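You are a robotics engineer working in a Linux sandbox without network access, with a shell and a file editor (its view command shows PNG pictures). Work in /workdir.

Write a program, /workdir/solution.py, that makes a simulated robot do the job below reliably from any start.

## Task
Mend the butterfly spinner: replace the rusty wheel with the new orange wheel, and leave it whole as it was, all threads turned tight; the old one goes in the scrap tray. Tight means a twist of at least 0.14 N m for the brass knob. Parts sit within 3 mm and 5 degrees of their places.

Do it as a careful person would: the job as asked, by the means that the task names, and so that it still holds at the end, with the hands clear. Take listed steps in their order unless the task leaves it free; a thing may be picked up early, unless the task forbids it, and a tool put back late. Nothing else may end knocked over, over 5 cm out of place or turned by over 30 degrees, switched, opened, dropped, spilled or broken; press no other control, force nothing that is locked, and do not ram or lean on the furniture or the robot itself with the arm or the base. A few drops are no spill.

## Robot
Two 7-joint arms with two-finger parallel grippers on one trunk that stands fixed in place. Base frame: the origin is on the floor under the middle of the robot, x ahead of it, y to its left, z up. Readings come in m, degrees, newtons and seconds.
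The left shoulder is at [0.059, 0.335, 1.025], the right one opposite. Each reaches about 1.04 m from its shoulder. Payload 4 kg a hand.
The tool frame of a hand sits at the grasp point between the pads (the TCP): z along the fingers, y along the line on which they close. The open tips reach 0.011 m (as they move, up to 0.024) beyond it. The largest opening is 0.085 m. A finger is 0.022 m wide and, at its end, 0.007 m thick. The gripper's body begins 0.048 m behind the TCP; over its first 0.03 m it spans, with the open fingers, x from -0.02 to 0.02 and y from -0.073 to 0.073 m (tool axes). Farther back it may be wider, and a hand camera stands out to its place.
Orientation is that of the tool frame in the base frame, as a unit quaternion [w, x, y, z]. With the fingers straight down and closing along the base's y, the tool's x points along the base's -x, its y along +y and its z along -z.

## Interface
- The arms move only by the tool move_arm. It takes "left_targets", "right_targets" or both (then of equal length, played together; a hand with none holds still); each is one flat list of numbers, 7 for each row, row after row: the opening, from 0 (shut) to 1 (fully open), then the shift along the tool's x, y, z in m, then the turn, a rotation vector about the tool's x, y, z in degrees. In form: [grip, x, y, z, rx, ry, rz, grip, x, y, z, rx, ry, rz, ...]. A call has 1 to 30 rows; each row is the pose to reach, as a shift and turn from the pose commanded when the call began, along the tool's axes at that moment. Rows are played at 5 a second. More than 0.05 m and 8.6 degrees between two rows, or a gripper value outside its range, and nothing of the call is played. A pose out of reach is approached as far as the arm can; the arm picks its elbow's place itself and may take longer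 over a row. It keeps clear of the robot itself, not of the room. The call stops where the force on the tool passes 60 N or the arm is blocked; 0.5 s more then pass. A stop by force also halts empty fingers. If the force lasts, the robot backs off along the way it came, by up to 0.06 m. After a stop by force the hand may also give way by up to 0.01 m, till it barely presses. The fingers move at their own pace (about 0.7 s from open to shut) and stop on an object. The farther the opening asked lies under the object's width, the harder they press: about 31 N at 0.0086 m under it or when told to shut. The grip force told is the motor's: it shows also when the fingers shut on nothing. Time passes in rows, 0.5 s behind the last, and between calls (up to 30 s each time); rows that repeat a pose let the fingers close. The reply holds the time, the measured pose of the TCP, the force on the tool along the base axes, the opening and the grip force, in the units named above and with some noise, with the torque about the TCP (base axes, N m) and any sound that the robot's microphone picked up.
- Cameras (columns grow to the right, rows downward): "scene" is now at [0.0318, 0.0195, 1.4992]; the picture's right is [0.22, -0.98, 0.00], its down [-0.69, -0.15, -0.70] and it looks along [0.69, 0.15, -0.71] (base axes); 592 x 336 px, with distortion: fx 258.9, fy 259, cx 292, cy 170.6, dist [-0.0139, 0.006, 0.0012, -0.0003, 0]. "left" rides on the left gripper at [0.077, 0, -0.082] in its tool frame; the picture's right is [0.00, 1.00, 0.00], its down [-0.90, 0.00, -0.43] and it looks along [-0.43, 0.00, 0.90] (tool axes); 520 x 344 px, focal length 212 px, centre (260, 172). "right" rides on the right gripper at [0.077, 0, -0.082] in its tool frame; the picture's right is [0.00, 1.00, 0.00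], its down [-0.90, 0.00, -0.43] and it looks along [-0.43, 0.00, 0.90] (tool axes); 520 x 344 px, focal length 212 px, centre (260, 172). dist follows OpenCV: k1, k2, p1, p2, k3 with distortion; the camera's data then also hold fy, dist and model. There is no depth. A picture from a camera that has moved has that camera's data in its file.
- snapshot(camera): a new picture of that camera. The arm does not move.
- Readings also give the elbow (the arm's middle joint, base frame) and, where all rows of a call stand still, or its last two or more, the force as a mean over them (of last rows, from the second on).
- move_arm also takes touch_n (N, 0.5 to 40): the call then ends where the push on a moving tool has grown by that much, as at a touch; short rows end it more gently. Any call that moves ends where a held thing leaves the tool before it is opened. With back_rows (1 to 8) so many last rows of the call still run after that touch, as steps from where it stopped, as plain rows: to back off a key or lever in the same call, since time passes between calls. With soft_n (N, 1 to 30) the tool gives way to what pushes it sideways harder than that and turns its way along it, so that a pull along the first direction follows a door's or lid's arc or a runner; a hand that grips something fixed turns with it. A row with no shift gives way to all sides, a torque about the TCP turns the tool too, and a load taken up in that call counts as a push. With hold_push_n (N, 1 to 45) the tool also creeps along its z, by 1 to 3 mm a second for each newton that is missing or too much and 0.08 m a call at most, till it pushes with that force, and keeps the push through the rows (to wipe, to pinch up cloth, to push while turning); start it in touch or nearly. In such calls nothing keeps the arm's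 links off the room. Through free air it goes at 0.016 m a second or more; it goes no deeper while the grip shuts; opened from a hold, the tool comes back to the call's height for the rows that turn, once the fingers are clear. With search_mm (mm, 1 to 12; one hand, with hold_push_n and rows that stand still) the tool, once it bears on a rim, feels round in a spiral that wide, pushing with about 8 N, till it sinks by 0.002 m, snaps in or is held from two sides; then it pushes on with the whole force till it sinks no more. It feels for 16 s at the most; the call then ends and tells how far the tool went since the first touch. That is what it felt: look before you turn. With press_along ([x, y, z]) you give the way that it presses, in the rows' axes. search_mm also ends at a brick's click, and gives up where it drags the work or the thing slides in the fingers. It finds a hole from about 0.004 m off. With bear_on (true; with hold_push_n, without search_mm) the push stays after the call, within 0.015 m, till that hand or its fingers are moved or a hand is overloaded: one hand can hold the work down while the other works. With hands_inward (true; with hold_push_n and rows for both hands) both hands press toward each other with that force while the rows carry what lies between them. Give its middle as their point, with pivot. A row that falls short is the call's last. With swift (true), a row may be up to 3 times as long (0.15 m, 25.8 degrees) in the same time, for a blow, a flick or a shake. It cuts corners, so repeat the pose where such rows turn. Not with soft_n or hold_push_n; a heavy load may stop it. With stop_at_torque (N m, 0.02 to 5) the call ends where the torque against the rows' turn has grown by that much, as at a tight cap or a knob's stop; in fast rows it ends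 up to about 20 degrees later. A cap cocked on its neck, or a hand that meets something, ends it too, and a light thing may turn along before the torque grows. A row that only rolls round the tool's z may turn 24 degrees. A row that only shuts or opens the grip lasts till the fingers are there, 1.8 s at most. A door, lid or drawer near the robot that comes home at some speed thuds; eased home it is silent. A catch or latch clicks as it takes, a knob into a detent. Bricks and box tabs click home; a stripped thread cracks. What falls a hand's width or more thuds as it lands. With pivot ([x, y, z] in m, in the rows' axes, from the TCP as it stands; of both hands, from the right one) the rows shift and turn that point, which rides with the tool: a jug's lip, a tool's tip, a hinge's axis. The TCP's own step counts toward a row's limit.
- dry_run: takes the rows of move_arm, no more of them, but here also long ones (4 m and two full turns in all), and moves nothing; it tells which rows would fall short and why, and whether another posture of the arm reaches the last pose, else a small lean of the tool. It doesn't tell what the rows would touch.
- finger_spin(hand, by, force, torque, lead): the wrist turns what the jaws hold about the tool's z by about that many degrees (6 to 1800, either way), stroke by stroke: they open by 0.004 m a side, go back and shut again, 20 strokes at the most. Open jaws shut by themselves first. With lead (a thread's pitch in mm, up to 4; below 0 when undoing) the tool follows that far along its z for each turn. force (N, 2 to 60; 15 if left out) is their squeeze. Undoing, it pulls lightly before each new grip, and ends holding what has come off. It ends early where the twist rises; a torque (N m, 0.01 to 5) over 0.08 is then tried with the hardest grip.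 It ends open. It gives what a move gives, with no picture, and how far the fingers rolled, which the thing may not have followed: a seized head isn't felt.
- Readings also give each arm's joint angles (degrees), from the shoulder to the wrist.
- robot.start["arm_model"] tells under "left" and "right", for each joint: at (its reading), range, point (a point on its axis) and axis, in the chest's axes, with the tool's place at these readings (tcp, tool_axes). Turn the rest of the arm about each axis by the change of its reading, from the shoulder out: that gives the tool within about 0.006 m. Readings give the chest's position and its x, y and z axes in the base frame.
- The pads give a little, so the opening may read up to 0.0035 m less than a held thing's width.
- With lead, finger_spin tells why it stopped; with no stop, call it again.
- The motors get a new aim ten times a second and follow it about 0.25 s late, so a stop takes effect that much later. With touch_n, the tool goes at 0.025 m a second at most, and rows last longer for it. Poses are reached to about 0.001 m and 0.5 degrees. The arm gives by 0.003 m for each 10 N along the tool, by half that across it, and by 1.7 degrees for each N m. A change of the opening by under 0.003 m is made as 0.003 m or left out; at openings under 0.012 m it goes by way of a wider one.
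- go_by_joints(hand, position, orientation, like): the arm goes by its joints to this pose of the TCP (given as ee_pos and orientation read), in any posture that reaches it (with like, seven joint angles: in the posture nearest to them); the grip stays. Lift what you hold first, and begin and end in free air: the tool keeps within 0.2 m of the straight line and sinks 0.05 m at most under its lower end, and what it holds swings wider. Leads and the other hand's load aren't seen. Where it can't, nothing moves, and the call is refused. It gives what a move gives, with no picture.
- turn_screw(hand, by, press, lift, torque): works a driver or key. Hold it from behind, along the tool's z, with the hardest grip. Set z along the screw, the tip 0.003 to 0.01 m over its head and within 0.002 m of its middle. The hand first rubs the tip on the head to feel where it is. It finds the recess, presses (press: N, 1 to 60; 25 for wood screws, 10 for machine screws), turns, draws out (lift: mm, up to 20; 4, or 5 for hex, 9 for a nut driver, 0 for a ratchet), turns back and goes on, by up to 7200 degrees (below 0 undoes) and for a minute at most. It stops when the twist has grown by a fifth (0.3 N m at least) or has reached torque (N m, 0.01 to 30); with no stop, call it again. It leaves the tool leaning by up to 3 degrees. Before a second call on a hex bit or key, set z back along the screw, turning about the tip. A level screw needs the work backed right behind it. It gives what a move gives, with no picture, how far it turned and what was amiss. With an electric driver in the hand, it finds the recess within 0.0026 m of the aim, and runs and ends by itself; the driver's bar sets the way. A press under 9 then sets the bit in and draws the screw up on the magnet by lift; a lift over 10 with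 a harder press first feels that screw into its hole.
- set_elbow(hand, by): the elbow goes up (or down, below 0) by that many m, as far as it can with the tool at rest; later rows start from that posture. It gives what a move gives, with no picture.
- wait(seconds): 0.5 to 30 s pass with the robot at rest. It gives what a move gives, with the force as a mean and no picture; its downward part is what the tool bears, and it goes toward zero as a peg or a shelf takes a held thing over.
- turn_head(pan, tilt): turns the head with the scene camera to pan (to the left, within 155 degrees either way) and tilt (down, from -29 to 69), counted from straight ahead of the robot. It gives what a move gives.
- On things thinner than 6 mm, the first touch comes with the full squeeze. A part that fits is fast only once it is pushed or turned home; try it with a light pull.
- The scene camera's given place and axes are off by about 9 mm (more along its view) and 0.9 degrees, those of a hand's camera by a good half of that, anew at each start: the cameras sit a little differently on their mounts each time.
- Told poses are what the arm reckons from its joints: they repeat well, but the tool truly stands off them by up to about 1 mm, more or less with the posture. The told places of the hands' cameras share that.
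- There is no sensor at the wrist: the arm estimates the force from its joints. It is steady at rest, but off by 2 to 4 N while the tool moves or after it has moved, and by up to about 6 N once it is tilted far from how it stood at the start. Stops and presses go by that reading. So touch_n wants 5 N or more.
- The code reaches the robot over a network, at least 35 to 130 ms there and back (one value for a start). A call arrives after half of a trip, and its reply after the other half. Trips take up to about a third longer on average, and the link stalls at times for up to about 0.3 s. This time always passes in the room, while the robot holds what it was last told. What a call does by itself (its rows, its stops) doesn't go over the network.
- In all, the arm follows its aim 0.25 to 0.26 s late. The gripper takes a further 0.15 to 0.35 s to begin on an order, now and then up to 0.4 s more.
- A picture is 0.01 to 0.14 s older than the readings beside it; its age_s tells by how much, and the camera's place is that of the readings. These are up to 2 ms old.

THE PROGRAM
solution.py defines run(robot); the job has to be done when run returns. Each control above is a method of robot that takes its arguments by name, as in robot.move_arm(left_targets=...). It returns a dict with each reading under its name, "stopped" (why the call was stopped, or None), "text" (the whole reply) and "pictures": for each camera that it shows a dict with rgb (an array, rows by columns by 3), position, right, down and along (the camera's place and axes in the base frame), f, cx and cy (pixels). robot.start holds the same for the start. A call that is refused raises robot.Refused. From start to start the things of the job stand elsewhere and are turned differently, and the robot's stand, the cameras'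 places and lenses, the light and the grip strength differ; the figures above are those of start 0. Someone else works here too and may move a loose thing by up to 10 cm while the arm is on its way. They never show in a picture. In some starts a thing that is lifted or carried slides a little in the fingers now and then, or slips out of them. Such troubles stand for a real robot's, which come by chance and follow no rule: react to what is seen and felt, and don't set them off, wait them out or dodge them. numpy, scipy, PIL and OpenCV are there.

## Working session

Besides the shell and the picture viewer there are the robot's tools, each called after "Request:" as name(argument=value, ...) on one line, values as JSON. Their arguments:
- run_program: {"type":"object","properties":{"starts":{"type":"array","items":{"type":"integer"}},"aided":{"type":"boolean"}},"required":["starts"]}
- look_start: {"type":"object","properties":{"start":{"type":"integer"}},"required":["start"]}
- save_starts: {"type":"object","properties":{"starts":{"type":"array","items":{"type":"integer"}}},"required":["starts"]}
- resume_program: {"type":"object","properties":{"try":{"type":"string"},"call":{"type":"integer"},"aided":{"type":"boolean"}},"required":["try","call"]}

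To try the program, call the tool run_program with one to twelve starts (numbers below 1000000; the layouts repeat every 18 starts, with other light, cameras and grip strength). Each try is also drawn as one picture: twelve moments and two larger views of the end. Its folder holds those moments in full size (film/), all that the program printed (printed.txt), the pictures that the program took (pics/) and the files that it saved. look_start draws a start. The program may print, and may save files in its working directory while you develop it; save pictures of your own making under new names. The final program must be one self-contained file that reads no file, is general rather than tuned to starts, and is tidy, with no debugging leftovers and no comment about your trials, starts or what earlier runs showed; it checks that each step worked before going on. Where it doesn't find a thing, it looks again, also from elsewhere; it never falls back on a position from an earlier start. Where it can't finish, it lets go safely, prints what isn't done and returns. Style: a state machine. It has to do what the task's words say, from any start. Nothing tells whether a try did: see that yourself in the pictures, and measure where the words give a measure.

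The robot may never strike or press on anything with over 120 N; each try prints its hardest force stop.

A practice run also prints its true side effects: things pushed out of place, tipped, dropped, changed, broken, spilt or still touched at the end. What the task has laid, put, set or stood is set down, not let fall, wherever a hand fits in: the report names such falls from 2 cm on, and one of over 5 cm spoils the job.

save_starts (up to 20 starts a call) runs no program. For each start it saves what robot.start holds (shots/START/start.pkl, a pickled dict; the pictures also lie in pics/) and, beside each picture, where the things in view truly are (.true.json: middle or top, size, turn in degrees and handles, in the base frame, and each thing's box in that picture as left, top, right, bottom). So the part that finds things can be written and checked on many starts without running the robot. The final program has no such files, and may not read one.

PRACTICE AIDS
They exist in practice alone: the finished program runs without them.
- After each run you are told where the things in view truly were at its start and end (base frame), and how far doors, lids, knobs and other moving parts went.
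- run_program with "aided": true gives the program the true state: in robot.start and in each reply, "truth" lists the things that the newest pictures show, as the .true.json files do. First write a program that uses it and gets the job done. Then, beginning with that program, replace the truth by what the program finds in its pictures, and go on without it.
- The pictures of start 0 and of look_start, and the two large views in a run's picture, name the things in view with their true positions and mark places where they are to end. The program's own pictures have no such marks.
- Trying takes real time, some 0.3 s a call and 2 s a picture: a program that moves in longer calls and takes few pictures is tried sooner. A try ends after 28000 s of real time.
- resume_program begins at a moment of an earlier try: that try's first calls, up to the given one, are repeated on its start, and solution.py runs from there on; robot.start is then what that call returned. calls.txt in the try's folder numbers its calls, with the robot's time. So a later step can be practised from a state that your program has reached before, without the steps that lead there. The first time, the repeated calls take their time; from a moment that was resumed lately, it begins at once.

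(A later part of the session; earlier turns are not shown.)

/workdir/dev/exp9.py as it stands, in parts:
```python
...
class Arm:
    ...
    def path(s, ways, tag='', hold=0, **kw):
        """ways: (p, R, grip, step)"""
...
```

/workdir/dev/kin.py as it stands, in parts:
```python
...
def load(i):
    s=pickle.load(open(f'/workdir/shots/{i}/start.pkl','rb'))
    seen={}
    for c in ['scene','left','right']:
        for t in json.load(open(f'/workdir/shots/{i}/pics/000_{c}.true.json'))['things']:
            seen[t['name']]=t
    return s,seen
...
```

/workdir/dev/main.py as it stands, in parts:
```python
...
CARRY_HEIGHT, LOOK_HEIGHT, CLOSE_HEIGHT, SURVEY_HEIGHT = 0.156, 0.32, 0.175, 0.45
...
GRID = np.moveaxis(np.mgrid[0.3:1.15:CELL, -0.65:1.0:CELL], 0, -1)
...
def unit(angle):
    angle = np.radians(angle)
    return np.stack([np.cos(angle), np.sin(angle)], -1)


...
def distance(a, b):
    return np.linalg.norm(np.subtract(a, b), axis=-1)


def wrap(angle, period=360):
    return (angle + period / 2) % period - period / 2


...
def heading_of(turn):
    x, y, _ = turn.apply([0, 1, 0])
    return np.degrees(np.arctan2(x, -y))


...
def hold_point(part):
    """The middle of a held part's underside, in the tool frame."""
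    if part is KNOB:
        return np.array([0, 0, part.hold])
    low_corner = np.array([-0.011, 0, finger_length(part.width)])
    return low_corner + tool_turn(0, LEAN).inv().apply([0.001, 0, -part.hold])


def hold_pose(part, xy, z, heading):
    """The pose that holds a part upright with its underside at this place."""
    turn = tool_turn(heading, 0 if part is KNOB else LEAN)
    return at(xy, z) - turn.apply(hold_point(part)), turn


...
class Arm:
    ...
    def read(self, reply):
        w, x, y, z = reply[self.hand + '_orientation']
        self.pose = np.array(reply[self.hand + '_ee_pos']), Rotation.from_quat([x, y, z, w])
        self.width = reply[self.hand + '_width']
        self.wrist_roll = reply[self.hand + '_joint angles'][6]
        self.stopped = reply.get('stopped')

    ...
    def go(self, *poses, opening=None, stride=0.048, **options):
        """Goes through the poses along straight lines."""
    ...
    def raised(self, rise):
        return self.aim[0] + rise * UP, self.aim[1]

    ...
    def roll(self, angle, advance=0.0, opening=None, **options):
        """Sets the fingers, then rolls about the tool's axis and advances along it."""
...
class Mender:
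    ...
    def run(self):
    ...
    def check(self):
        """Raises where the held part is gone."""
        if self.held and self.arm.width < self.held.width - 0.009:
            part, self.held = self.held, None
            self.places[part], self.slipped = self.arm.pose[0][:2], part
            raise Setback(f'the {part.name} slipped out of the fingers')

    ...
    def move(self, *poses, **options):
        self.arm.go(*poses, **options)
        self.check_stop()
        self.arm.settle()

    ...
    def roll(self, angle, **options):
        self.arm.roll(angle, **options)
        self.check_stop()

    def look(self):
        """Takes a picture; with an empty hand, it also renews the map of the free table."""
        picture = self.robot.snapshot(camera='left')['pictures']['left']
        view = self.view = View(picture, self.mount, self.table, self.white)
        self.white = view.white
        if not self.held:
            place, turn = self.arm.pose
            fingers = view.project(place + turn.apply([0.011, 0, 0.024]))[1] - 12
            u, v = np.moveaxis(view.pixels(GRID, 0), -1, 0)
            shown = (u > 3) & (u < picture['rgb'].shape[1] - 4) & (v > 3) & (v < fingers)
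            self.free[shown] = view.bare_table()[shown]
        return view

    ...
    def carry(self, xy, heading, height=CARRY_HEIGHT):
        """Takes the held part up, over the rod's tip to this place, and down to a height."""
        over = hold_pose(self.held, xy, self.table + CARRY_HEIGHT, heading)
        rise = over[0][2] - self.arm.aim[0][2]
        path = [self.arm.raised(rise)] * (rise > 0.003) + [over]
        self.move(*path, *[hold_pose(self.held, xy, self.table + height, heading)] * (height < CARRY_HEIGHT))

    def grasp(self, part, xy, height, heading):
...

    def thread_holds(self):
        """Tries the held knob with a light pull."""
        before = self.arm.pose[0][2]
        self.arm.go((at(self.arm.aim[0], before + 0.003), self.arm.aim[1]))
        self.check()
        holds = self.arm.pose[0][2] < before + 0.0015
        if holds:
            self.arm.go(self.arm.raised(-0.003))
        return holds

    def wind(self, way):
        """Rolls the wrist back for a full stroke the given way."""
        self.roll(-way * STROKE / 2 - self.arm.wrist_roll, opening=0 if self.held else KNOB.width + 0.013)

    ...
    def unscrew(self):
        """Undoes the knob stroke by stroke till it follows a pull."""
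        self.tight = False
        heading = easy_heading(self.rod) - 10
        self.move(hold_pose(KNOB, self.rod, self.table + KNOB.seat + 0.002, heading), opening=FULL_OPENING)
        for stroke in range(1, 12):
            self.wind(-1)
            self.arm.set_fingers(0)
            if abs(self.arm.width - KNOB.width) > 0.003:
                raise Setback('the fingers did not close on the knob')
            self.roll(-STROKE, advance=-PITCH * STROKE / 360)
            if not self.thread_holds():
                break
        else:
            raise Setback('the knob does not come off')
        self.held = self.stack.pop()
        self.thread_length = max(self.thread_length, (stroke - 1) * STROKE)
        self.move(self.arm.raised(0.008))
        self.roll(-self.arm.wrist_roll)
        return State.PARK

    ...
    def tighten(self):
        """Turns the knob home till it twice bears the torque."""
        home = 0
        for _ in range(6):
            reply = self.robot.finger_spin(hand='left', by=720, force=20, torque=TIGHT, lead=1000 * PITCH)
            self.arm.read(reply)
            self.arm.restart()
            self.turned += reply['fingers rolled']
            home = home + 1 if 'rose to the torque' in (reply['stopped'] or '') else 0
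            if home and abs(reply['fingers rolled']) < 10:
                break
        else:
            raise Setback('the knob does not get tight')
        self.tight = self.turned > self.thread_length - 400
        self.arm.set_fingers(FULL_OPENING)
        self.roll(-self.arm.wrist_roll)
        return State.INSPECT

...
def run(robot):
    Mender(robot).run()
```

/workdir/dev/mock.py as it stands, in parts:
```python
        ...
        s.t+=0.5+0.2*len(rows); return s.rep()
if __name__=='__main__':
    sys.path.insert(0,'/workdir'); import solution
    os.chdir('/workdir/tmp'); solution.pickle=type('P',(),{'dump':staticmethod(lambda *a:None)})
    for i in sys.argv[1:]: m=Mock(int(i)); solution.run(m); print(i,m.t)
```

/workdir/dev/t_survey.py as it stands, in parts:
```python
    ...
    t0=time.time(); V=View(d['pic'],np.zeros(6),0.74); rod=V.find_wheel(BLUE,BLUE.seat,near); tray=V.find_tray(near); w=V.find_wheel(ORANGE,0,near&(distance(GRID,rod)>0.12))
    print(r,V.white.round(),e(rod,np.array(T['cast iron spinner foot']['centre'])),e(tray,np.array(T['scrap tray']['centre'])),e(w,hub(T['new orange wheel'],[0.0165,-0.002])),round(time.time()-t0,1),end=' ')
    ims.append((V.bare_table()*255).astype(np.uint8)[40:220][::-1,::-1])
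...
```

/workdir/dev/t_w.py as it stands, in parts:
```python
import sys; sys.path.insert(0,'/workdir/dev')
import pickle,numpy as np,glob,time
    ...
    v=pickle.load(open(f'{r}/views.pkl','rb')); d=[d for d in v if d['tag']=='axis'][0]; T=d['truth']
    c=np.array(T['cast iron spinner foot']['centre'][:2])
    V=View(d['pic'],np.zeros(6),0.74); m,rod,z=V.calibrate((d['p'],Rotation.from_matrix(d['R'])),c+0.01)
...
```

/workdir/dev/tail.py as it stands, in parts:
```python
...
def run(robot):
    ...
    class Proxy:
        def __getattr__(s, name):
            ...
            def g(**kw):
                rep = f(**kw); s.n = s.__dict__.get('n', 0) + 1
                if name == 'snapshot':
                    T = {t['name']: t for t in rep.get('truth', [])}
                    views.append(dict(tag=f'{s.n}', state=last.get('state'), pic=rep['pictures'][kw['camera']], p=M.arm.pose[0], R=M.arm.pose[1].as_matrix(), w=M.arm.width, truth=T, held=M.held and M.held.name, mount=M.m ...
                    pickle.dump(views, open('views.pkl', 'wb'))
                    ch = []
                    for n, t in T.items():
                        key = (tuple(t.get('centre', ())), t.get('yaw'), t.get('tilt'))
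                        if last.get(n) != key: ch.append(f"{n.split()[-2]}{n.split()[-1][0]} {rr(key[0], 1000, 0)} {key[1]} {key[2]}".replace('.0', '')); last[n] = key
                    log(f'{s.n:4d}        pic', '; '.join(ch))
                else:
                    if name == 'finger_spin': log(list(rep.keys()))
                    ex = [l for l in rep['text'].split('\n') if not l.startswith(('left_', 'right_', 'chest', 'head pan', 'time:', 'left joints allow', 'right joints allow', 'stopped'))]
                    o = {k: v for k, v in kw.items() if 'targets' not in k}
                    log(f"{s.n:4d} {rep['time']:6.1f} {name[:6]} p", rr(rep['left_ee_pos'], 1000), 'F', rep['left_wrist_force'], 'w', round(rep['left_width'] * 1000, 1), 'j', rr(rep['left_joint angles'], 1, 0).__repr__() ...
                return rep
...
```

```bash
cd /workdir; cut -c1-260 runs/011_start79/log.txt
```

```text
## SURVEY 
   1    5.3 move_a p [433.1, 154.2, 1129.4] F [-0.6, 0.5, -0.6] w 85.2 j [-2, 17, -39, 75, 11, 92, 145]   
   2    8.4 move_a p [515.4, 200.4, 1083.0] F [0.8, 0.8, 4.1] w 85.2 j [48, 28, 56, 73, -23, 90, 4] {'swift': True}  
   3    9.8 move_a p [514.9, 200.4, 1083.0] F [-0.4, -0.4, 0.9] w 85.2 j [79, 10, 68, 100, -4, 52, -12]   
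   4        pic spinnerf [602, 15, 812] -83 0; orangew [757, 238, 756] 122 0; greenb [602, 15, 826] -83 0; bluew [615, 8, 850] -23 0; redb [602, 15, 867] -83 0; brassk [602, 15, 892] -83 0; rustyw [602, -2, 807] -83 0; spinners [] -90 None
            = find_wheel ('blue wheel', [600.0, 10.0])
            = find_tray ('', [702.0, -224.0])
            = find_wheel ('orange wheel', [759.0, 217.0])
## GAUGE 
   5   11.8 move_a p [590.7, 13.7, 948.0] F [0.8, 0.1, 2.3] w 85.2 j [58, 30, 33, 104, -32, 14, 16]   
   6        pic scrapt [698, -230, 752] -90 0
            = calibrate ([-0.8, -2.3, 1.5], [0.22, -0.56, 0.1], [601.9, 15.6], 741.1)
            = wheel_yaw ('rusty wheel', 37.4)
            = wheel_yaw ('blue wheel', -23.0)
## UNSCREW 
   7   13.7 move_a p [601.6, 15.3, 903.5] F [-1.3, 0.2, 0.0] w 85.2 j [36, 50, 16, 55, -12, 76, 7]   
   8   17.2 move_a p [602.0, 15.4, 903.7] F [-1.9, 1.8, 2.0] w 40.8 j [12, 58, -51, 54, 42, 82, 122]   
   9   18.6 move_a p [601.8, 15.5, 902.9] F [-2.6, 1.8, 1.3] w 27.9 j [12, 58, -50, 54, 42, 82, 122]   
  10   23.9 move_a p [601.7, 15.7, 903.3] F [-0.2, 1.9, 1.1] w 26.7 j [53, 60, 65, 56, -52, 88, -131]   
  11   24.7 move_a p [601.7, 15.7, 903.3] F [0.2, 1.2, -2.0] w 26.7 j [53, 60, 65, 56, -52, 88, -131]   
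  12   25.5 move_a p [601.7, 15.7, 903.3] F [-0.7, 1.5, 2.8] w 26.7 j [53, 60, 65, 56, -52, 88, -131]   
  13   30.8 move_a p [601.6, 15.8, 902.9] F [-1.6, 2.4, -0.6] w 40.5 j [11, 60, -56, 54, 46, 84, 101]   
  14   32.0 move_a p [601.6, 15.2, 903.0] F [-0.7, 1.6, 0.3] w 27.9 j [11, 60, -56, 54, 46, 84, 101]   
  15   37.2 move_a p [601.3, 15.7, 903.3] F [-1.1, 4.1, 0.6] w 27.9 j [54, 62, 69, 57, -55, 90, -149]   
  16   37.9 move_a p [601.3, 15.8, 903.3] F [0.2, 1.4, -3.2] w 27.9 j [54, 62, 69, 57, -55, 90, -149]   
  17   39.4 move_a p [601.3, 15.8, 903.3] F [-1.3, 0.9, 5.0] w 27.9 j [54, 62, 69, 57, -55, 90, -149]   
  18   45.7 move_a p [601.6, 14.7, 902.4] F [-0.2, 1.6, 0.0] w 39.9 j [11, 61, -58, 54, 48, 85, 99]   
  19   47.0 move_a p [601.4, 15.2, 902.7] F [-1.5, 4.1, 0.1] w 27.6 j [11, 61, -58, 54, 48, 85, 99]   
  20   52.2 move_a p [601.1, 15.9, 903.4] F [-2.4, 6.4, -0.5] w 27.6 j [55, 64, 74, 57, -60, 92, -149]   
  21   52.9 move_a p [601.2, 15.9, 903.4] F [-1.5, 6.1, -3.5] w 27.6 j [55, 64, 74, 57, -60, 92, -149]   
  22   53.7 move_a p [601.2, 15.9, 903.4] F [-2.5, 6.4, 2.3] w 27.6 j [55, 64, 74, 57, -60, 92, -149]   
  23   60.3 move_a p [601.8, 15.5, 903.3] F [-1.6, 1.0, 0.8] w 39.9 j [10, 62, -61, 54, 51, 86, 97]   
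  24   61.5 move_a p [601.3, 15.3, 903.4] F [0.0, 0.8, 2.6] w 27.6 j [10, 62, -61, 54, 51, 86, 96]   
  25   66.7 move_a p [601.0, 15.8, 903.9] F [-0.1, 4.3, 1.2] w 27.6 j [55, 64, 74, 56, -60, 93, -150]   
  26   67.5 move_a p [601.1, 15.8, 903.9] F [1.0, 4.0, -2.9] w 27.6 j [55, 64, 74, 56, -60, 93, -150]   
  27   68.2 move_a p [601.1, 15.8, 903.9] F [0.2, 4.2, 2.3] w 27.6 j [55, 64, 74, 56, -60, 93, -150]   
  28   74.2 move_a p [601.2, 15.2, 903.8] F [-1.6, 1.7, 1.4] w 39.9 j [10, 62, -62, 54, 51, 86, 97]   
  29   75.4 move_a p [601.4, 15.2, 903.6] F [-1.6, 2.4, 0.6] w 27.6 j [10, 62, -61, 54, 51, 86, 97]   
  30   80.4 move_a p [601.2, 16.0, 904.0] F [-1.1, 4.9, -0.4] w 27.6 j [55, 64, 74, 57, -60, 92, -150]   
  31   81.2 move_a p [601.2, 16.0, 904.0] F [-0.3, 4.4, -3.1] w 27.6 j [55, 64, 74, 57, -60, 92, -150]   
  32   81.9 move_a p [601.2, 16.0, 904.0] F [-0.8, 4.7, 0.6] w 27.6 j [55, 64, 74, 57, -60, 92, -150]   
  33   87.7 move_a p [601.1, 15.0, 904.1] F [-2.2, 1.7, 1.0] w 39.9 j [10, 62, -63, 54, 53, 87, 96]   
  34   88.8 move_a p [601.3, 15.0, 903.6] F [-3.1, 1.8, 1.7] w 27.6 j [10, 63, -63, 54, 52, 87, 96]   
  35   93.9 move_a p [601.0, 15.8, 904.0] F [-1.6, 3.9, -0.4] w 27.6 j [55, 65, 78, 56, -62, 94, -149]   
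  36   94.7 move_a p [601.0, 15.7, 904.0] F [-1.0, 3.7, -2.9] w 27.6 j [55, 65, 78, 56, -62, 94, -149]   
  37   95.4 move_a p [601.0, 15.8, 904.0] F [-1.4, 3.9, 0.8] w 27.6 j [55, 65, 78, 56, -62, 94, -149]   
  38  101.3 move_a p [601.3, 15.5, 902.8] F [-1.8, 0.1, 2.6] w 39.9 j [10, 62, -61, 54, 51, 86, 96]   
  39  102.5 move_a p [601.5, 15.1, 903.5] F [-1.4, -0.1, 3.1] w 27.6 j [10, 62, -61, 54, 51, 86, 96]   
  40  107.5 move_a p [601.5, 15.7, 904.1] F [-1.1, 6.0, -0.3] w 27.3 j [55, 64, 74, 56, -60, 93, -151]   
  41  108.3 move_a p [601.6, 15.6, 904.1] F [-0.7, 5.9, -3.1] w 27.3 j [55, 64, 74, 56, -60, 93, -151]   
  42  109.1 move_a p [601.6, 15.6, 904.1] F [-1.3, 6.1, 0.7] w 27.3 j [55, 64, 74, 56, -60, 93, -151]   
  43  115.4 move_a p [601.7, 15.7, 903.8] F [-1.4, 2.4, 2.4] w 40.8 j [9, 63, -64, 54, 53, 87, 96]   
  44  116.5 move_a p [601.5, 15.1, 903.8] F [-1.4, 1.8, 2.3] w 27.6 j [10, 63, -63, 54, 53, 87, 96]   
  45  121.6 move_a p [600.9, 15.6, 904.5] F [-1.1, 2.8, 1.7] w 27.3 j [55, 65, 78, 57, -62, 94, -149]   
  46  122.4 move_a p [601.1, 15.3, 905.8] F [-1.1, 3.1, 1.3] w 27.3 j [55, 65, 78, 56, -62, 94, -149]   
  47  123.2 move_a p [600.6, 14.0, 906.6] F [-0.9, 0.1, 5.4] w 27.3 j [55, 64, 77, 57, -62, 94, -149]   
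  48  129.0 move_a p [601.9, 15.8, 904.2] F [-2.1, 2.3, 1.6] w 40.8 j [10, 62, -62, 54, 51, 86, 96]   
  49  130.2 move_a p [601.5, 19.5, 904.8] F [-2.8, 8.0, 2.8] w 31.5 j [10, 62, -61, 54, 51, 87, 95]   
!! Setback('the fingers did not close on the knob')
## RECOVER 
  50  132.0 move_a p [601.3, 19.6, 904.8] F [-0.4, 0.6, 1.4] w 47.1 j [10, 62, -61, 54, 51, 87, 95]   
  51  132.9 move_a p [601.3, 14.6, 922.0] F [-1.8, 1.4, 1.9] w 47.1 j [11, 61, -61, 51, 50, 89, 96]   
## INSPECT 
  52  133.7 move_a p [601.2, 14.7, 948.4] F [-0.6, 1.3, -0.1] w 47.1 j [12, 60, -61, 48, 49, 92, 98]   
  53  137.6 move_a p [592.6, 19.7, 949.5] F [0.4, 2.1, 1.2] w 85.2 j [33, 27, -2, 103, 37, 15, -47]   
  54        pic brassk [606, 28, 895] -48 47
            = foot ('', [602.7, 15.5])
            = wheel_yaw ('blue wheel', -23.2)
## UNSCREW 
  55  140.2 move_a p [602.8, 15.4, 902.8] F [0.3, 2.3, 1.7] w 85.2 j [25, 51, -14, 54, 11, 75, -5]   
  56  144.2 move_a p [602.7, 15.9, 902.9] F [-1.5, 2.7, 0.2] w 40.5 j [10, 62, -62, 53, 51, 87, 131]   
  57  145.4 move_a p [605.1, 19.3, 903.2] F [1.0, 4.7, 3.0] w 31.5 j [10, 62, -61, 53, 51, 87, 131]   
!! Setback('the fingers did not close on the knob')
## RECOVER 
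  58  147.0 move_a p [605.1, 19.3, 903.3] F [-0.6, 1.2, 2.0] w 47.1 j [10, 62, -61, 53, 51, 87, 131]   
  59  147.8 move_a p [602.4, 16.3, 921.9] F [-1.2, 2.7, 2.6] w 47.1 j [10, 61, -62, 52, 50, 88, 132]   
## INSPECT 
  60  148.5 move_a p [602.6, 15.6, 948.6] F [-1.6, 1.9, 1.0] w 47.1 j [11, 60, -62, 48, 50, 92, 133]   
  61  153.4 move_a p [592.7, 19.7, 949.6] F [0.5, -0.2, 0.5] w 85.2 j [38, 27, 6, 104, 25, 14, -37]   
  62        pic brassk [612, 23, 895] -83 47
            = foot ('', [602.9, 15.9])
            = wheel_yaw ('blue wheel', -22.7)
## UNSCREW 
  63  155.2 move_a p [603.1, 15.9, 903.8] F [-1.1, 1.6, 1.5] w 85.2 j [27, 51, -8, 54, 6, 76, -3]   
  64  159.0 move_a p [602.9, 15.7, 903.6] F [-2.0, -1.5, 3.5] w 40.5 j [11, 60, -56, 53, 46, 85, 131]   
  65  160.2 move_a p [602.1, 12.0, 905.3] F [-2.1, -5.8, 5.5] w 31.5 j [11, 60, -56, 53, 46, 85, 131]   
!! Setback('the fingers did not close on the knob')
## RECOVER 
  66  161.8 move_a p [602.1, 12.0, 905.3] F [-0.1, 0.0, 2.7] w 47.1 j [11, 60, -56, 53, 46, 85, 131]   
  67  162.6 move_a p [602.9, 15.7, 921.3] F [0.0, -0.8, 0.7] w 47.1 j [11, 60, -56, 51, 46, 87, 132]   
## INSPECT 
  68  163.4 move_a p [603.5, 16.7, 948.1] F [2.4, 2.9, -0.2] w 47.1 j [12, 58, -56, 48, 45, 90, 133]   
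  69  167.9 move_a p [593.0, 18.7, 950.1] F [0.7, -1.1, 1.4] w 85.2 j [42, 27, 11, 104, 17, 12, -29]   
  70        pic brassk [595, 4, 895] 111 47
            = foot ('', [603.3, 16.4])
            = wheel_yaw ('blue wheel', -21.4)
## UNSCREW 
  71  169.7 move_a p [603.3, 16.1, 903.4] F [-1.6, 0.9, 2.0] w 85.2 j [27, 50, -7, 55, 5, 75, -2]   
  72  173.5 move_a p [604.3, 16.7, 903.1] F [-1.8, 1.8, 1.5] w 40.5 j [11, 60, -56, 53, 46, 84, 131]   
  73  174.7 move_a p [604.9, 19.3, 903.9] F [-1.6, 5.5, 2.3] w 31.2 j [11, 60, -55, 53, 46, 85, 130]   
!! Setback('the fingers did not close on the knob')
## RECOVER 
  74  176.3 move_a p [604.9, 19.3, 903.9] F [-1.5, 1.2, 0.5] w 47.1 j [11, 60, -55, 53, 46, 85, 130]   
  75  177.1 move_a p [603.4, 16.1, 922.1] F [-1.2, 0.6, 0.9] w 47.1 j [12, 59, -56, 52, 45, 86, 131]   
## INSPECT 
  76  177.8 move_a p [603.8, 16.7, 948.4] F [-2.7, 0.6, 0.6] w 47.1 j [12, 58, -56, 48, 44, 90, 132]   
  77  182.4 move_a p [593.8, 19.9, 949.9] F [1.5, -0.9, 2.3] w 85.2 j [42, 27, 11, 104, 16, 13, -28]   
  78        pic greenb [602, 15, 826] -81 0; bluew [616, 10, 850] -14 0; redb [602, 15, 867] -79 0; brassk [959, 7, 751] 172 123; rustyw [603, -2, 807] -81 0
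            = foot ('', [602.5, 15.5])
!! Setback('the brass knob is not on the rod')
## RECOVER 
  79  183.3 move_a p [593.4, 19.9, 949.4] F [1.8, -0.2, 1.9] w 85.2 j [42, 27, 10, 104, 16, 13, -28]   
## INSPECT 
  80  184.0 move_a p [592.6, 18.8, 948.4] F [0.1, -0.8, 1.6] w 85.2 j [42, 27, 11, 104, 16, 13, -28]   
  81        pic 
            = foot ('', [602.9, 15.9])
            = wheel_yaw ('blue wheel', -14.1)
## TAKE 
  82  185.7 move_a p [596.4, 18.8, 925.3] F [-0.4, -0.3, 2.1] w 38.1 j [43, 30, 12, 105, 16, 9, -29]   
  83  186.5 move_a p [595.8, 18.4, 909.2] F [0.9, -1.1, -0.3] w 38.1 j [44, 32, 13, 106, 16, 6, -30]   
  84  188.0 move_a p [596.1, 18.9, 889.3] F [2.0, 0.7, 1.0] w 38.1 j [44, 34, 15, 107, 16, 3, -30] {'touch_n': 9}  
  85  189.2 move_a p [595.9, 18.1, 889.4] F [0.2, -2.6, 1.6] w 21.9 j [44, 34, 14, 107, 16, 3, -30]   
  86  190.3 move_a p [596.1, 18.5, 925.2] F [0.4, -0.4, 2.2] w 21.9 j [43, 30, 12, 105, 16, 9, -29]   
## PARK red bead
!! TypeError("can't multiply sequence by non-int of type 'numpy.bool'")
```

View /workdir/runs/011_start79/film.png

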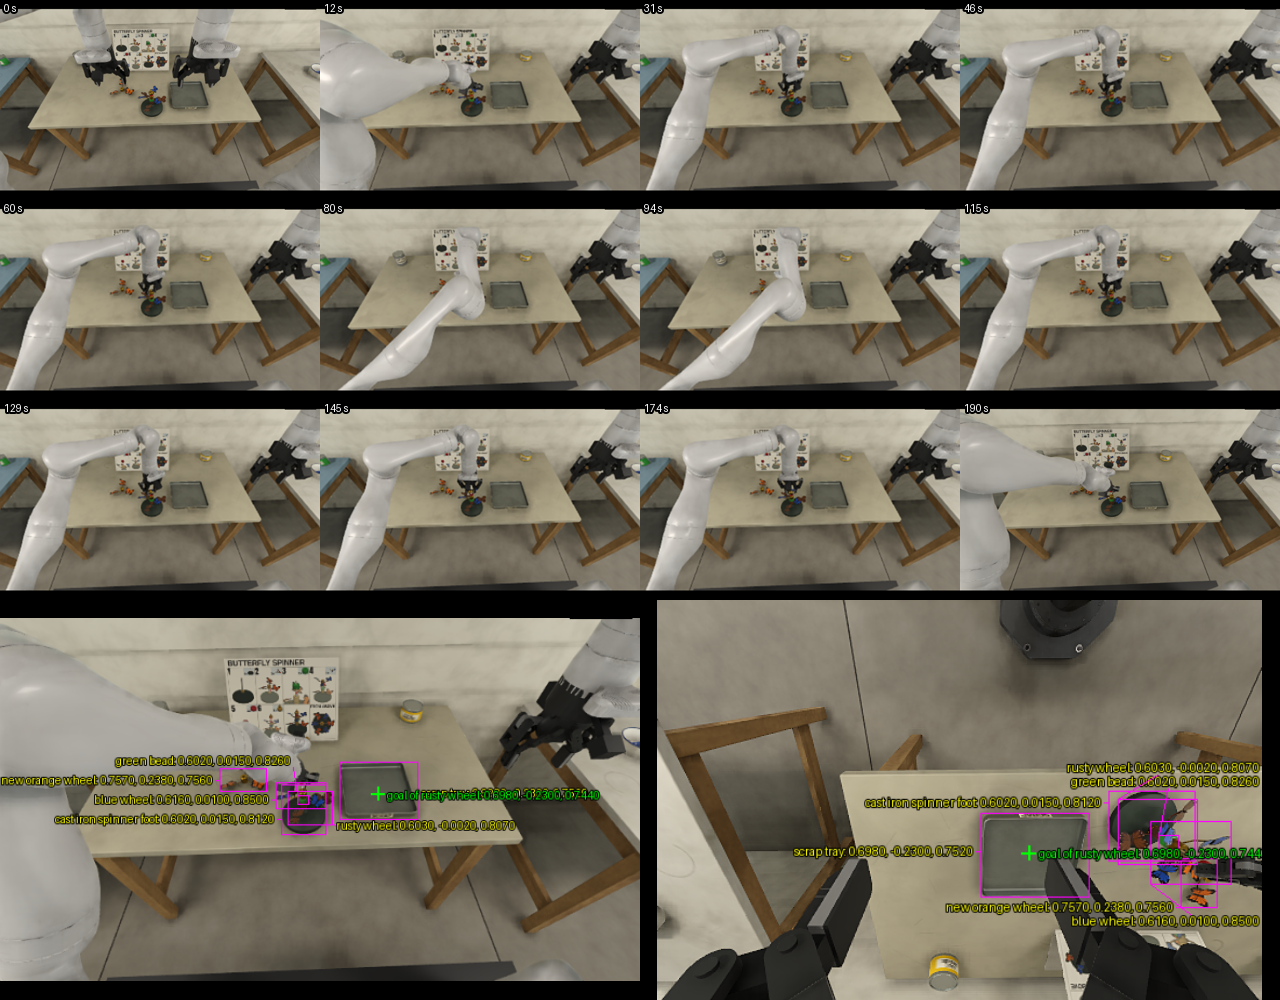

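```bash
cd /workdir && python3 - <<'E'
s=open('dev/main.py').read()
old=s[s.index("    def thread_holds(self):"):s.index("    def wind(self, way):")]
new='''    def thread_holds(self):
        """Tries the held knob with a light pull; where it follows, it ends lifted off the rod."""
        slack, level = self.arm.aim, self.arm.pose[0][2]
        for pose in (self.arm.raised(0.003), slack):
            self.arm.go(pose, stride=0.002)
            self.check()
            if self.arm.pose[0][2] > level + 0.0007:
                self.arm.go(self.arm.raised(0.012), stride=0.002, touch_n=7)
                self.check()
                return self.arm.pose[0][2] < level + 0.005
        return True

'''
s=s.replace(old,new)
s=s.replace('''        path = [self.arm.raised(rise)] * (rise > 0.003) + [over]
        self.move(*path, *[hold_pose(self.held, xy, self.table + height, heading)] * (height < CARRY_HEIGHT))
''','''        path = [self.arm.raised(rise), over] if rise > 0.003 else [over]
        if height < CARRY_HEIGHT:
            path.append(hold_pose(self.held, xy, self.table + height, heading))
        self.move(*path)
''')
s=s.replace('''        self.move(self.arm.raised(0.008))
        self.roll(-self.arm.wrist_roll)''','''        self.roll(-self.arm.wrist_roll)''')
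open('dev/main.py','w').write(s)
t=open('dev/tail.py').read()
t=t.replace('''{n.split()[-2]}{n.split()[-1][0]}''','''{''.join(w[:4] for w in n.split()[-2:])}''')
open('dev/tail.py','w').write(t)
E
cat > dev/mock2.py <<'E'
"""logic stand-in: kinematics without physics, vision answered from the state"""
import sys,os,pickle,numpy as np,types
from scipy.spatial.transform import Rotation as Rot
sys.path.insert(0,'/workdir/dev'); import kin
S=types.ModuleType('S'); sys.modules['S']=S
exec(compile(open('/workdir/dev/main.py').read()+open('/workdir/dev/tail.py').read(),'solution.py','exec'),S.__dict__)
S.pickle=type('P',(),{'dump':staticmethod(lambda *a:None)})
class Refused(Exception): pass
Z=0.74
class Mock:
    Refused=Refused
    def __init__(s,i,seed=0,slip=0,shove=0):
        s.rng=np.random.default_rng(seed); s.slip=slip; s.shove=shove
        s.start,T=kin.load(i); s.st=dict(s.start); s.t=0; s.pic=s.start['pictures']['left']
        s.rod=np.array(T['cast iron spinner foot']['centre'][:2]); s.tray=np.array([0.748,-0.2]); y=T['cast iron spinner foot']['yaw']
        s.P={p:dict(xy=s.rod.copy(),z=p.seat,yaw=y+60*(p is S.BLUE),rod=True) for p in S.AS_FOUND}
        s.P[S.ORANGE]=dict(xy=np.array(T['new orange wheel']['centre'][:2]),z=0,yaw=T['new orange wheel']['yaw'],rod=False)
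        s.thread=2150; s.held=None; s.w=0.085; s.j7=s.start['left_joint angles'][6]
        q=s.st['left_orientation']; s.R=Rot.from_quat([*q[1:],q[0]]); s.p=np.array(s.st['left_ee_pos']); s.ap=s.p.copy()
    def rep(s,stopped=None):
        q=s.R.as_quat(); r=dict(s.st); r.update(time=round(s.t,1),stopped=stopped,text='',left_ee_pos=s.p.tolist(),left_orientation=[q[3],*q[:3]],left_width=s.w)
        r['left_joint angles']=[0]*6+[s.j7]; return r
    def snapshot(s,camera):
        pic=dict(s.pic); ax=s.R.apply([[0,1,0],[-0.9027,0,-0.4303],[-0.4303,0,0.9027]])
        pic.update(position=s.p+s.R.apply(S.CAMERA),right=ax[0],down=ax[1],along=ax[2])
        r=s.rep(); r['pictures']={camera:pic}; return r
    def wait(s,**k): s.t+=k['seconds']; return s.rep()
    def finger_spin(s,by,**k):
        d=min(by,2150-s.thread); s.thread+=d; s.P[S.KNOB]['z']=0.141-0.006*s.thread/2150; s.held=None; s.w=0.041; s.t+=12+d/12
        r=s.rep('the twist at the wrist rose to the torque asked for' if d<by else None); r['fingers rolled']=d+1; return r
    def under(s,part): return s.p+s.R.apply(S.hold_point(part))-[0,0,Z]
    def move_arm(s,left_targets=None,right_targets=None,swift=False,touch_n=None,**k):
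        rows=np.array(left_targets or right_targets).reshape(-1,7); assert 1<=len(rows)<=30,len(rows)
        last=np.zeros(7)
        for i,r in enumerate(rows):
            assert 0<=r[0]<=1
            d=np.linalg.norm(r[1:4]-last[1:4]); rv=(Rot.from_rotvec(last[4:],degrees=True).inv()*Rot.from_rotvec(r[4:],degrees=True)).as_rotvec(degrees=True); a=np.linalg.norm(rv)
            ok=(d<=0.05 and a<=8.6) or (swift and d<=0.15 and a<=25.8) or (d<=0.0007 and a<=24 and np.abs(rv[:2]).max()<0.01)
            assert ok,(i,d,rv); last=r
        s.t+=0.5
        if left_targets is None: return s.rep()
        p0,R0=s.ap.copy(),s.R
        for r in rows:
            s.t+=0.25; R=R0*Rot.from_rotvec(r[4:],degrees=True); dh=S.wrap(S.heading_of(R)-S.heading_of(s.R)); s.j7-=dh; s.R=R; s.ap=p0+R0.apply(r[1:4]); s.p=s.ap.copy()
            if s.held and r[0]*0.085>s.held.width:
                P=s.P[s.held]; low=(0.141-0.006*s.thread/2150 if s.held is S.KNOB else s.held.seat) if P['rod'] else 0
                if P['z']-low>0.012: print('   LET FALL',s.held.name,P['z']-low)
                P['z']=low; s.held=None
            if not s.held:
                s.w=r[0]*0.085
                for part,P in s.P.items():
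                    if s.w<part.width and np.linalg.norm(s.under(part)-[*P['xy'],P['z']])<0.006: s.held=part; s.w=part.width
            if s.held:
                P=s.P[s.held]; u=s.under(s.held); P['yaw']+=dh
                if s.held is S.KNOB and P['rod'] and (s.thread>0 or u[2]<0.1415):
                    s.thread=max(0,s.thread-dh)
                    if s.thread>2150: s.thread=2150; s.ap=s.p.copy(); return s.rep('torque')
                    if s.thread>0:
                        z=0.141-0.006*s.thread/2150; P['z']=z
                        if 'grip' not in P: P['grip']=u[2]-z
                        s.p[2]+=z+P['grip']-u[2]
                        if touch_n and abs(s.p[2]-s.ap[2])>0.003: s.ap=s.p.copy(); return s.rep('touch')
                        continue
                P['rod']=np.linalg.norm(u[:2]-s.rod)<0.003 and u[2]<0.146
                low=(0.141 if s.held is S.KNOB else s.held.seat) if P['rod'] else 0
                P['xy'],P['z']=(s.rod.copy() if P['rod'] else u[:2]),max(u[2],low)
                if u[2]<low-0.0005:
                    s.p[2]+=low-u[2]
                    if touch_n: s.ap=s.p.copy(); return s.rep('touch')
                    if u[2]<low-0.005: print('   RAM',s.held.name,low-u[2])
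                if u[2]>low+0.01 and s.rng.random()<s.slip:
                    print('   (slip)',s.held.name); P['z']=low; P['xy']=P['xy']+(0 if P['rod'] else s.rng.normal(0,0.02,2)); s.held=None; s.w=0; s.ap=s.p.copy(); return s.rep('left the tool')
            else:
                s.P[S.KNOB].pop('grip',None)
                if s.rng.random()<s.shove:
                    part=list(s.P)[s.rng.integers(6)]
                    if not s.P[part]['rod'] and part is not S.RUSTY: print('   (shove)',part.name); s.P[part]['xy']=s.P[part]['xy']+0.07*S.unit(s.rng.uniform(0,360))
        return s.rep()
m=None
def cell(allowed,xy): return allowed[tuple(np.rint((xy-S.GRID[0,0])/S.CELL).astype(int))]
V=S.View
V.table_colour=lambda s:np.array([180.,170,150])
V.bare_table=lambda s:(S.GRID[...,0]>0.5)&(S.GRID[...,0]<0.9)&(S.GRID[...,1]<0.8)&(S.distance(S.GRID,m.rod)>0.09)&(S.distance(S.GRID,m.tray)>0.16)
V.foot=lambda s,g,reach=0.006:m.rod.copy() if np.abs(g-m.rod).max()<reach+0.002 else None
V.body=lambda s,p,g,b,reach,line=None:m.P[p]['xy'].copy() if np.abs(g-m.P[p]['xy']).max()<reach else None
V.calibrate=lambda s,pose,g:(np.zeros(6),m.rod.copy(),Z)
V.find_wheel=lambda s,p,b,allowed:m.P[p]['xy']+0.003 if cell(allowed,m.P[p]['xy']) else None
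V.find_small=lambda s,p,allowed:m.P[p]['xy']+0.002 if cell(allowed,m.P[p]['xy']) else None
V.find_tray=lambda s,allowed:m.tray.copy() if cell(allowed,m.tray) else None
V.wheel_yaw=lambda s,p,mid,b:S.wrap(m.P[p]['yaw'],120)
V.on_rod=lambda s,p,rod:m.P[p]['rod']
if __name__=='__main__':
    os.chdir('/workdir/tmp'); slip,shove=float(sys.argv[1]),float(sys.argv[2]); keep={c:dict(c.__dict__) for c in (S.View,S.Mender)}
    for i in sys.argv[3:]:
        for c,d in keep.items():
            for k,v in d.items():
                if callable(v): setattr(c,k,v)
        m=Mock(int(i),int(i),slip,shove); S.run(m)
        print(i,round(m.t),'thread',m.thread,[(p.name[:4],P['rod']) for p,P in m.P.items()],np.round(m.P[S.RUSTY]['xy']-m.tray,3))
E
python3 dev/mock2.py 0 0 0 7 12; grep -c . tmp/log.txt; grep '##\|!!' tmp/log.txt | tr '\n' ' '
```

```text
The spinner is mended.
0 373 thread 2150.0 [('rust', np.False_), ('gree', np.True_), ('blue', np.True_), ('red ', np.True_), ('bras', np.True_), ('oran', np.True_)] [0. 0.]
The spinner is mended.
7 377 thread 2150.0 [('rust', np.False_), ('gree', np.True_), ('blue', np.True_), ('red ', np.True_), ('bras', np.True_), ('oran', np.True_)] [0. 0.]
The spinner is mended.
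12 380 thread 2150.0 [('rust', np.False_), ('gree', np.True_), ('blue', np.True_), ('red ', np.True_), ('bras', np.True_), ('oran', np.True_)] [0. 0.]
301
## SURVEY  ## GAUGE  ## UNSCREW  ## PARK brass knob ## INSPECT  ## TAKE  ## PARK red bead ## INSPECT  ## TAKE  ## PARK blue wheel ## INSPECT  ## TAKE  ## PARK green bead ## INSPECT  ## TAKE  ## SCRAP rusty wheel ## INSPECT  ## FETCH  ## THREAD orange wheel ## INSPECT  ## FETCH  ## THREAD green bead ## INSPECT  ## FETCH  ## THREAD blue wheel ## INSPECT  ## FETCH  ## THREAD red bead ## INSPECT  ## FETCH  ## SCREW brass knob ## TIGHTEN  ## INSPECT  ## RECOVER  
```

```bash
cd /workdir && python3 dev/mock2.py 0.01 0.003 1 2 3 4 2>&1 | cut -c1-200; cat dev/main.py dev/tail.py > solution.py
```

```text
   (slip) rusty wheel
SCRAP: the rusty wheel slipped out of the fingers
   (slip) green bead
THREAD: the green bead slipped out of the fingers
   (slip) brass knob
SCREW: the brass knob slipped out of the fingers
The spinner is mended.
1 414 thread 2150.0 [('rust', np.False_), ('gree', np.True_), ('blue', np.True_), ('red ', np.True_), ('bras', np.True_), ('oran', np.True_)] [0. 0.]
   (slip) brass knob
UNSCREW: the brass knob slipped out of the fingers
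   (slip) blue wheel
THREAD: the blue wheel slipped out of the fingers
FETCH: the blue wheel is nowhere to be seen
FETCH: the blue wheel is nowhere to be seen
FETCH: the blue wheel is nowhere to be seen
FETCH: the blue wheel is nowhere to be seen
FETCH: the blue wheel is nowhere to be seen
FETCH: the blue wheel is nowhere to be seen
FETCH: the blue wheel is nowhere to be seen
FETCH: the blue wheel is nowhere to be seen
FETCH: the blue wheel is nowhere to be seen
FETCH: the blue wheel is nowhere to be seen
FETCH: the blue wheel is nowhere to be seen
FETCH: the blue wheel is nowhere to be seen
FETCH: the blue wheel is nowhere to be seen
FETCH: the blue wheel is nowhere to be seen
FETCH: the blue wheel is nowhere to be seen
FETCH: the blue wheel is nowhere to be seen
FETCH: the blue wheel is nowhere to be seen
FETCH: the blue wheel is nowhere to be seen
FETCH: the blue wheel is nowhere to be seen
Not done: the blue wheel is not on the rod; the red bead is not on the rod; the brass knob is not on the rod; the knob is not tight.
2 437 thread 0 [('rust', np.False_), ('gree', np.True_), ('blue', np.False_), ('red ', np.False_), ('bras', np.False_), ('oran', np.True_)] [0. 0.]
   (slip) red bead
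PARK: the red bead slipped out of the fingers
   (slip) blue wheel
THREAD: the blue wheel slipped out of the fingers
   (slip) brass knob
SCREW: the brass knob slipped out of the fingers
The spinner is mended.
3 381 thread 2150.0 [('rust', np.False_), ('gree', np.True_), ('blue', np.True_), ('red ', np.True_), ('bras', np.True_), ('oran', np.True_)] [0. 0.]
   (slip) rusty wheel
SCRAP: the rusty wheel slipped out of the fingers
   (slip) rusty wheel
SCRAP: the rusty wheel slipped out of the fingers
   (slip) orange wheel
THREAD: the orange wheel slipped out of the fingers
FETCH: the orange wheel is nowhere to be seen
FETCH: the orange wheel is nowhere to be seen
FETCH: the orange wheel is nowhere to be seen
FETCH: the orange wheel is nowhere to be seen
FETCH: the orange wheel is nowhere to be seen
FETCH: the orange wheel is nowhere to be seen
FETCH: the orange wheel is nowhere to be seen
FETCH: the orange wheel is nowhere to be seen
FETCH: the orange wheel is nowhere to be seen
FETCH: the orange wheel is nowhere to be seen
FETCH: the orange wheel is nowhere to be seen
FETCH: the orange wheel is nowhere to be seen
FETCH: the orange wheel is nowhere to be seen
FETCH: the orange wheel is nowhere to be seen
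FETCH: the orange wheel is nowhere to be seen
   (shove) brass knob
FETCH: the orange wheel is nowhere to be seen
FETCH: the orange wheel is nowhere to be seen
FETCH: the orange wheel is nowhere to be seen
Not done: the orange wheel is not on the rod; the green bead is not on the rod; the blue wheel is not on the rod; the red bead is not on the rod; the brass knob is not on the rod; the knob is not tigh
4 424 thread 0 [('rust', np.False_), ('gree', np.False_), ('blue', np.False_), ('red ', np.False_), ('bras', np.False_), ('oran', np.False_)] [0. 0.]
```

Request:
run_program(starts=[72,75,79,85], aided=true)

```text
start 72: the program ran to its end; ended at 518 s after 232 calls; force stops 0; side effects: none; picture: runs/012_start72/film.png
truly, at the start (base frame, m): cast iron spinner foot middle [0.715, 0.194, 0.812], turned -73.0 degrees; new orange wheel middle [0.693, 0.443, 0.756], turned 109.0 degrees; green bead middle [0.715, 0.194, 0.826], turned -73.0 degrees; blue wheel middle [0.729, 0.19, 0.85], turned -13.0 degrees; brass knob middle [0.715, 0.194, 0.892], turned -73.0 degrees; rusty wheel middle [0.718, 0.178, 0.807], turned -73.0 degrees; spinner scrap top [0.748, -0.08, 0.744], turned -90.0 degrees
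truly, at the end (base frame, m): cast iron spinner foot middle [0.715, 0.194, 0.812], turned -73.0 degrees; new orange wheel middle [0.728, 0.203, 0.808], turned 46.0 degrees; green bead middle [0.715, 0.195, 0.826], turned -75.0 degrees; blue wheel middle [0.729, 0.19, 0.85], turned -13.0 degrees; red bead middle [0.715, 0.194, 0.867], turned -74.0 degrees; brass knob middle [0.715, 0.194, 0.892], turned -16.0 degrees; rusty wheel middle [0.749, -0.099, 0.759], turned -93.0 degrees; spinner scrap top [0.748, -0.08, 0.744], turned -90.0 degrees
THREAD: the blue wheel does not go on the rod
The spinner is mended.

start 75: the program ran to its end; ended at 632 s after 394 calls; force stops 1, the hardest at 60 N; side effects: none; picture: runs/012_start75/film.png
truly, at the start (base frame, m): cast iron spinner foot middle [0.671, 0.069, 0.812], turned -113.0 degrees; new orange wheel middle [0.785, 0.304, 0.756], turned -60.0 degrees; green bead middle [0.671, 0.069, 0.826], turned -113.0 degrees; blue wheel middle [0.678, 0.056, 0.85], turned -53.0 degrees; red bead middle [0.671, 0.069, 0.867], turned -113.0 degrees; brass knob middle [0.671, 0.069, 0.892], turned -113.0 degrees; rusty wheel middle [0.662, 0.054, 0.807], turned -113.0 degrees; spinner scrap top [0.748, -0.18, 0.744], turned -90.0 degrees
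truly, at the end (base frame, m): cast iron spinner foot middle [0.671, 0.069, 0.812], turned -113.0 degrees; new orange wheel middle [0.71, 0.094, 0.781], turned -106.0 degrees; green bead middle [0.891, 0.472, 0.75], turned -86.0 degrees; blue wheel middle [0.674, 0.489, 0.754], turned -13.0 degrees; red bead middle [0.919, 0.377, 0.747], turned -96.0 degrees; brass knob middle [0.625, 0.266, 0.757], turned -16.0 degrees; rusty wheel middle [0.741, -0.195, 0.759], turned -134.0 degrees; spinner scrap top [0.748, -0.18, 0.744], turned -90.0 degrees
THREAD: the orange wheel does not go on the rod
FETCH: the orange wheel does not stand where it was seen
FETCH: the orange wheel does not stand where it was seen
FETCH: the orange wheel does not stand where it was seen
FETCH: the orange wheel does not stand where it was seen
FETCH: the orange wheel does not stand where it was seen
FETCH: the orange wheel does not stand where it was seen
FETCH: the orange wheel does not stand where it was seen
THREAD: the orange wheel does not go on the rod
THREAD: the orange wheel does not go on the rod
THREAD: the orange wheel does not go on the rod
THREAD: the orange wheel does not go on the rod
THREAD: the orange wheel does not go on the rod
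THREAD: the orange wheel does not go on the rod
THREAD: the orange wheel does not go on the rod
THREAD: the orange wheel does not go on the rod
THREAD: the orange wheel does not go on the rod
THREAD: the orange wheel does not go on the rod
THREAD: the orange wheel slipped out of the fingers
FETCH: the arm stopped: stopped in row 7 (left hand): the force on the tool passed its limit at 60 N (the readings are from after the stop); the commanded pose is now the measured one
FETCH: the orange wheel does not stand where it was seen
Not done: the orange wheel is not on the rod; the green bead is not on the rod; the blue wheel is not on the rod; the red bead is not on the rod; the brass knob is not on the rod; the knob is not tight.

start 79: the program ran to its end; ended at 466 s after 213 calls; force stops 0; side effects: none; picture: runs/012_start79/film.png
truly, at the start (base frame, m): cast iron spinner foot middle [0.602, 0.015, 0.812], turned -83.0 degrees; new orange wheel middle [0.757, 0.238, 0.756], turned 122.0 degrees; green bead middle [0.602, 0.015, 0.826], turned -83.0 degrees; blue wheel middle [0.615, 0.008, 0.85], turned -23.0 degrees; red bead middle [0.602, 0.015, 0.867], turned -83.0 degrees; brass knob middle [0.602, 0.015, 0.892], turned -83.0 degrees; rusty wheel middle [0.602, -0.002, 0.807], turned -83.0 degrees; spinner scrap top [0.698, -0.23, 0.744], turned -90.0 degrees
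truly, at the end (base frame, m): cast iron spinner foot middle [0.602, 0.015, 0.812], turned -83.0 degrees; new orange wheel middle [0.59, 0.025, 0.808], turned 157.0 degrees; green bead middle [0.602, 0.015, 0.826], turned -85.0 degrees; blue wheel middle [0.615, 0.008, 0.85], turned -23.0 degrees; red bead middle [0.602, 0.015, 0.867], turned -85.0 degrees; brass knob middle [0.602, 0.015, 0.892], turned 115.0 degrees; rusty wheel middle [0.7, -0.251, 0.759], turned -94.0 degrees; spinner scrap top [0.698, -0.23, 0.744], turned -90.0 degrees
The spinner is mended.

start 85: the program ran to its end; ended at 737 s after 363 calls; force stops 0; side effects: none; picture: runs/012_start85/film.png
truly, at the start (base frame, m): cast iron spinner foot middle [0.675, 0.139, 0.812], turned -93.0 degrees; new orange wheel middle [0.752, 0.543, 0.756], turned 124.0 degrees; green bead middle [0.675, 0.139, 0.826], turned -93.0 degrees; blue wheel middle [0.687, 0.129, 0.85], turned -33.0 degrees; red bead middle [0.675, 0.139, 0.867], turned -93.0 degrees; brass knob middle [0.675, 0.139, 0.892], turned -93.0 degrees; rusty wheel middle [0.672, 0.122, 0.807], turned -93.0 degrees; spinner scrap top [0.698, -0.13, 0.744], turned -90.0 degrees; scrap tray middle [0.698, -0.13, 0.752], turned -90.0 degrees
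truly, at the end (base frame, m): cast iron spinner foot middle [0.675, 0.139, 0.812], turned -93.0 degrees; new orange wheel middle [0.665, 0.15, 0.808], turned 147.0 degrees; green bead middle [0.675, 0.138, 0.826], turned -92.0 degrees; blue wheel middle [0.687, 0.129, 0.85], turned -34.0 degrees; red bead middle [0.675, 0.138, 0.867], turned -92.0 degrees; brass knob middle [0.675, 0.139, 0.892], turned -47.0 degrees; rusty wheel middle [0.694, -0.142, 0.759], turned -111.0 degrees; spinner scrap top [0.698, -0.13, 0.744], turned -90.0 degrees
THREAD: the orange wheel does not go on the rod
THREAD: the orange wheel does not go on the rod
THREAD: the orange wheel does not go on the rod
THREAD: the orange wheel does not go on the rod
THREAD: the green bead does not go on the rod
THREAD: the green bead does not go on the rod
THREAD: the red bead does not go on the rod
The spinner is mended.
```

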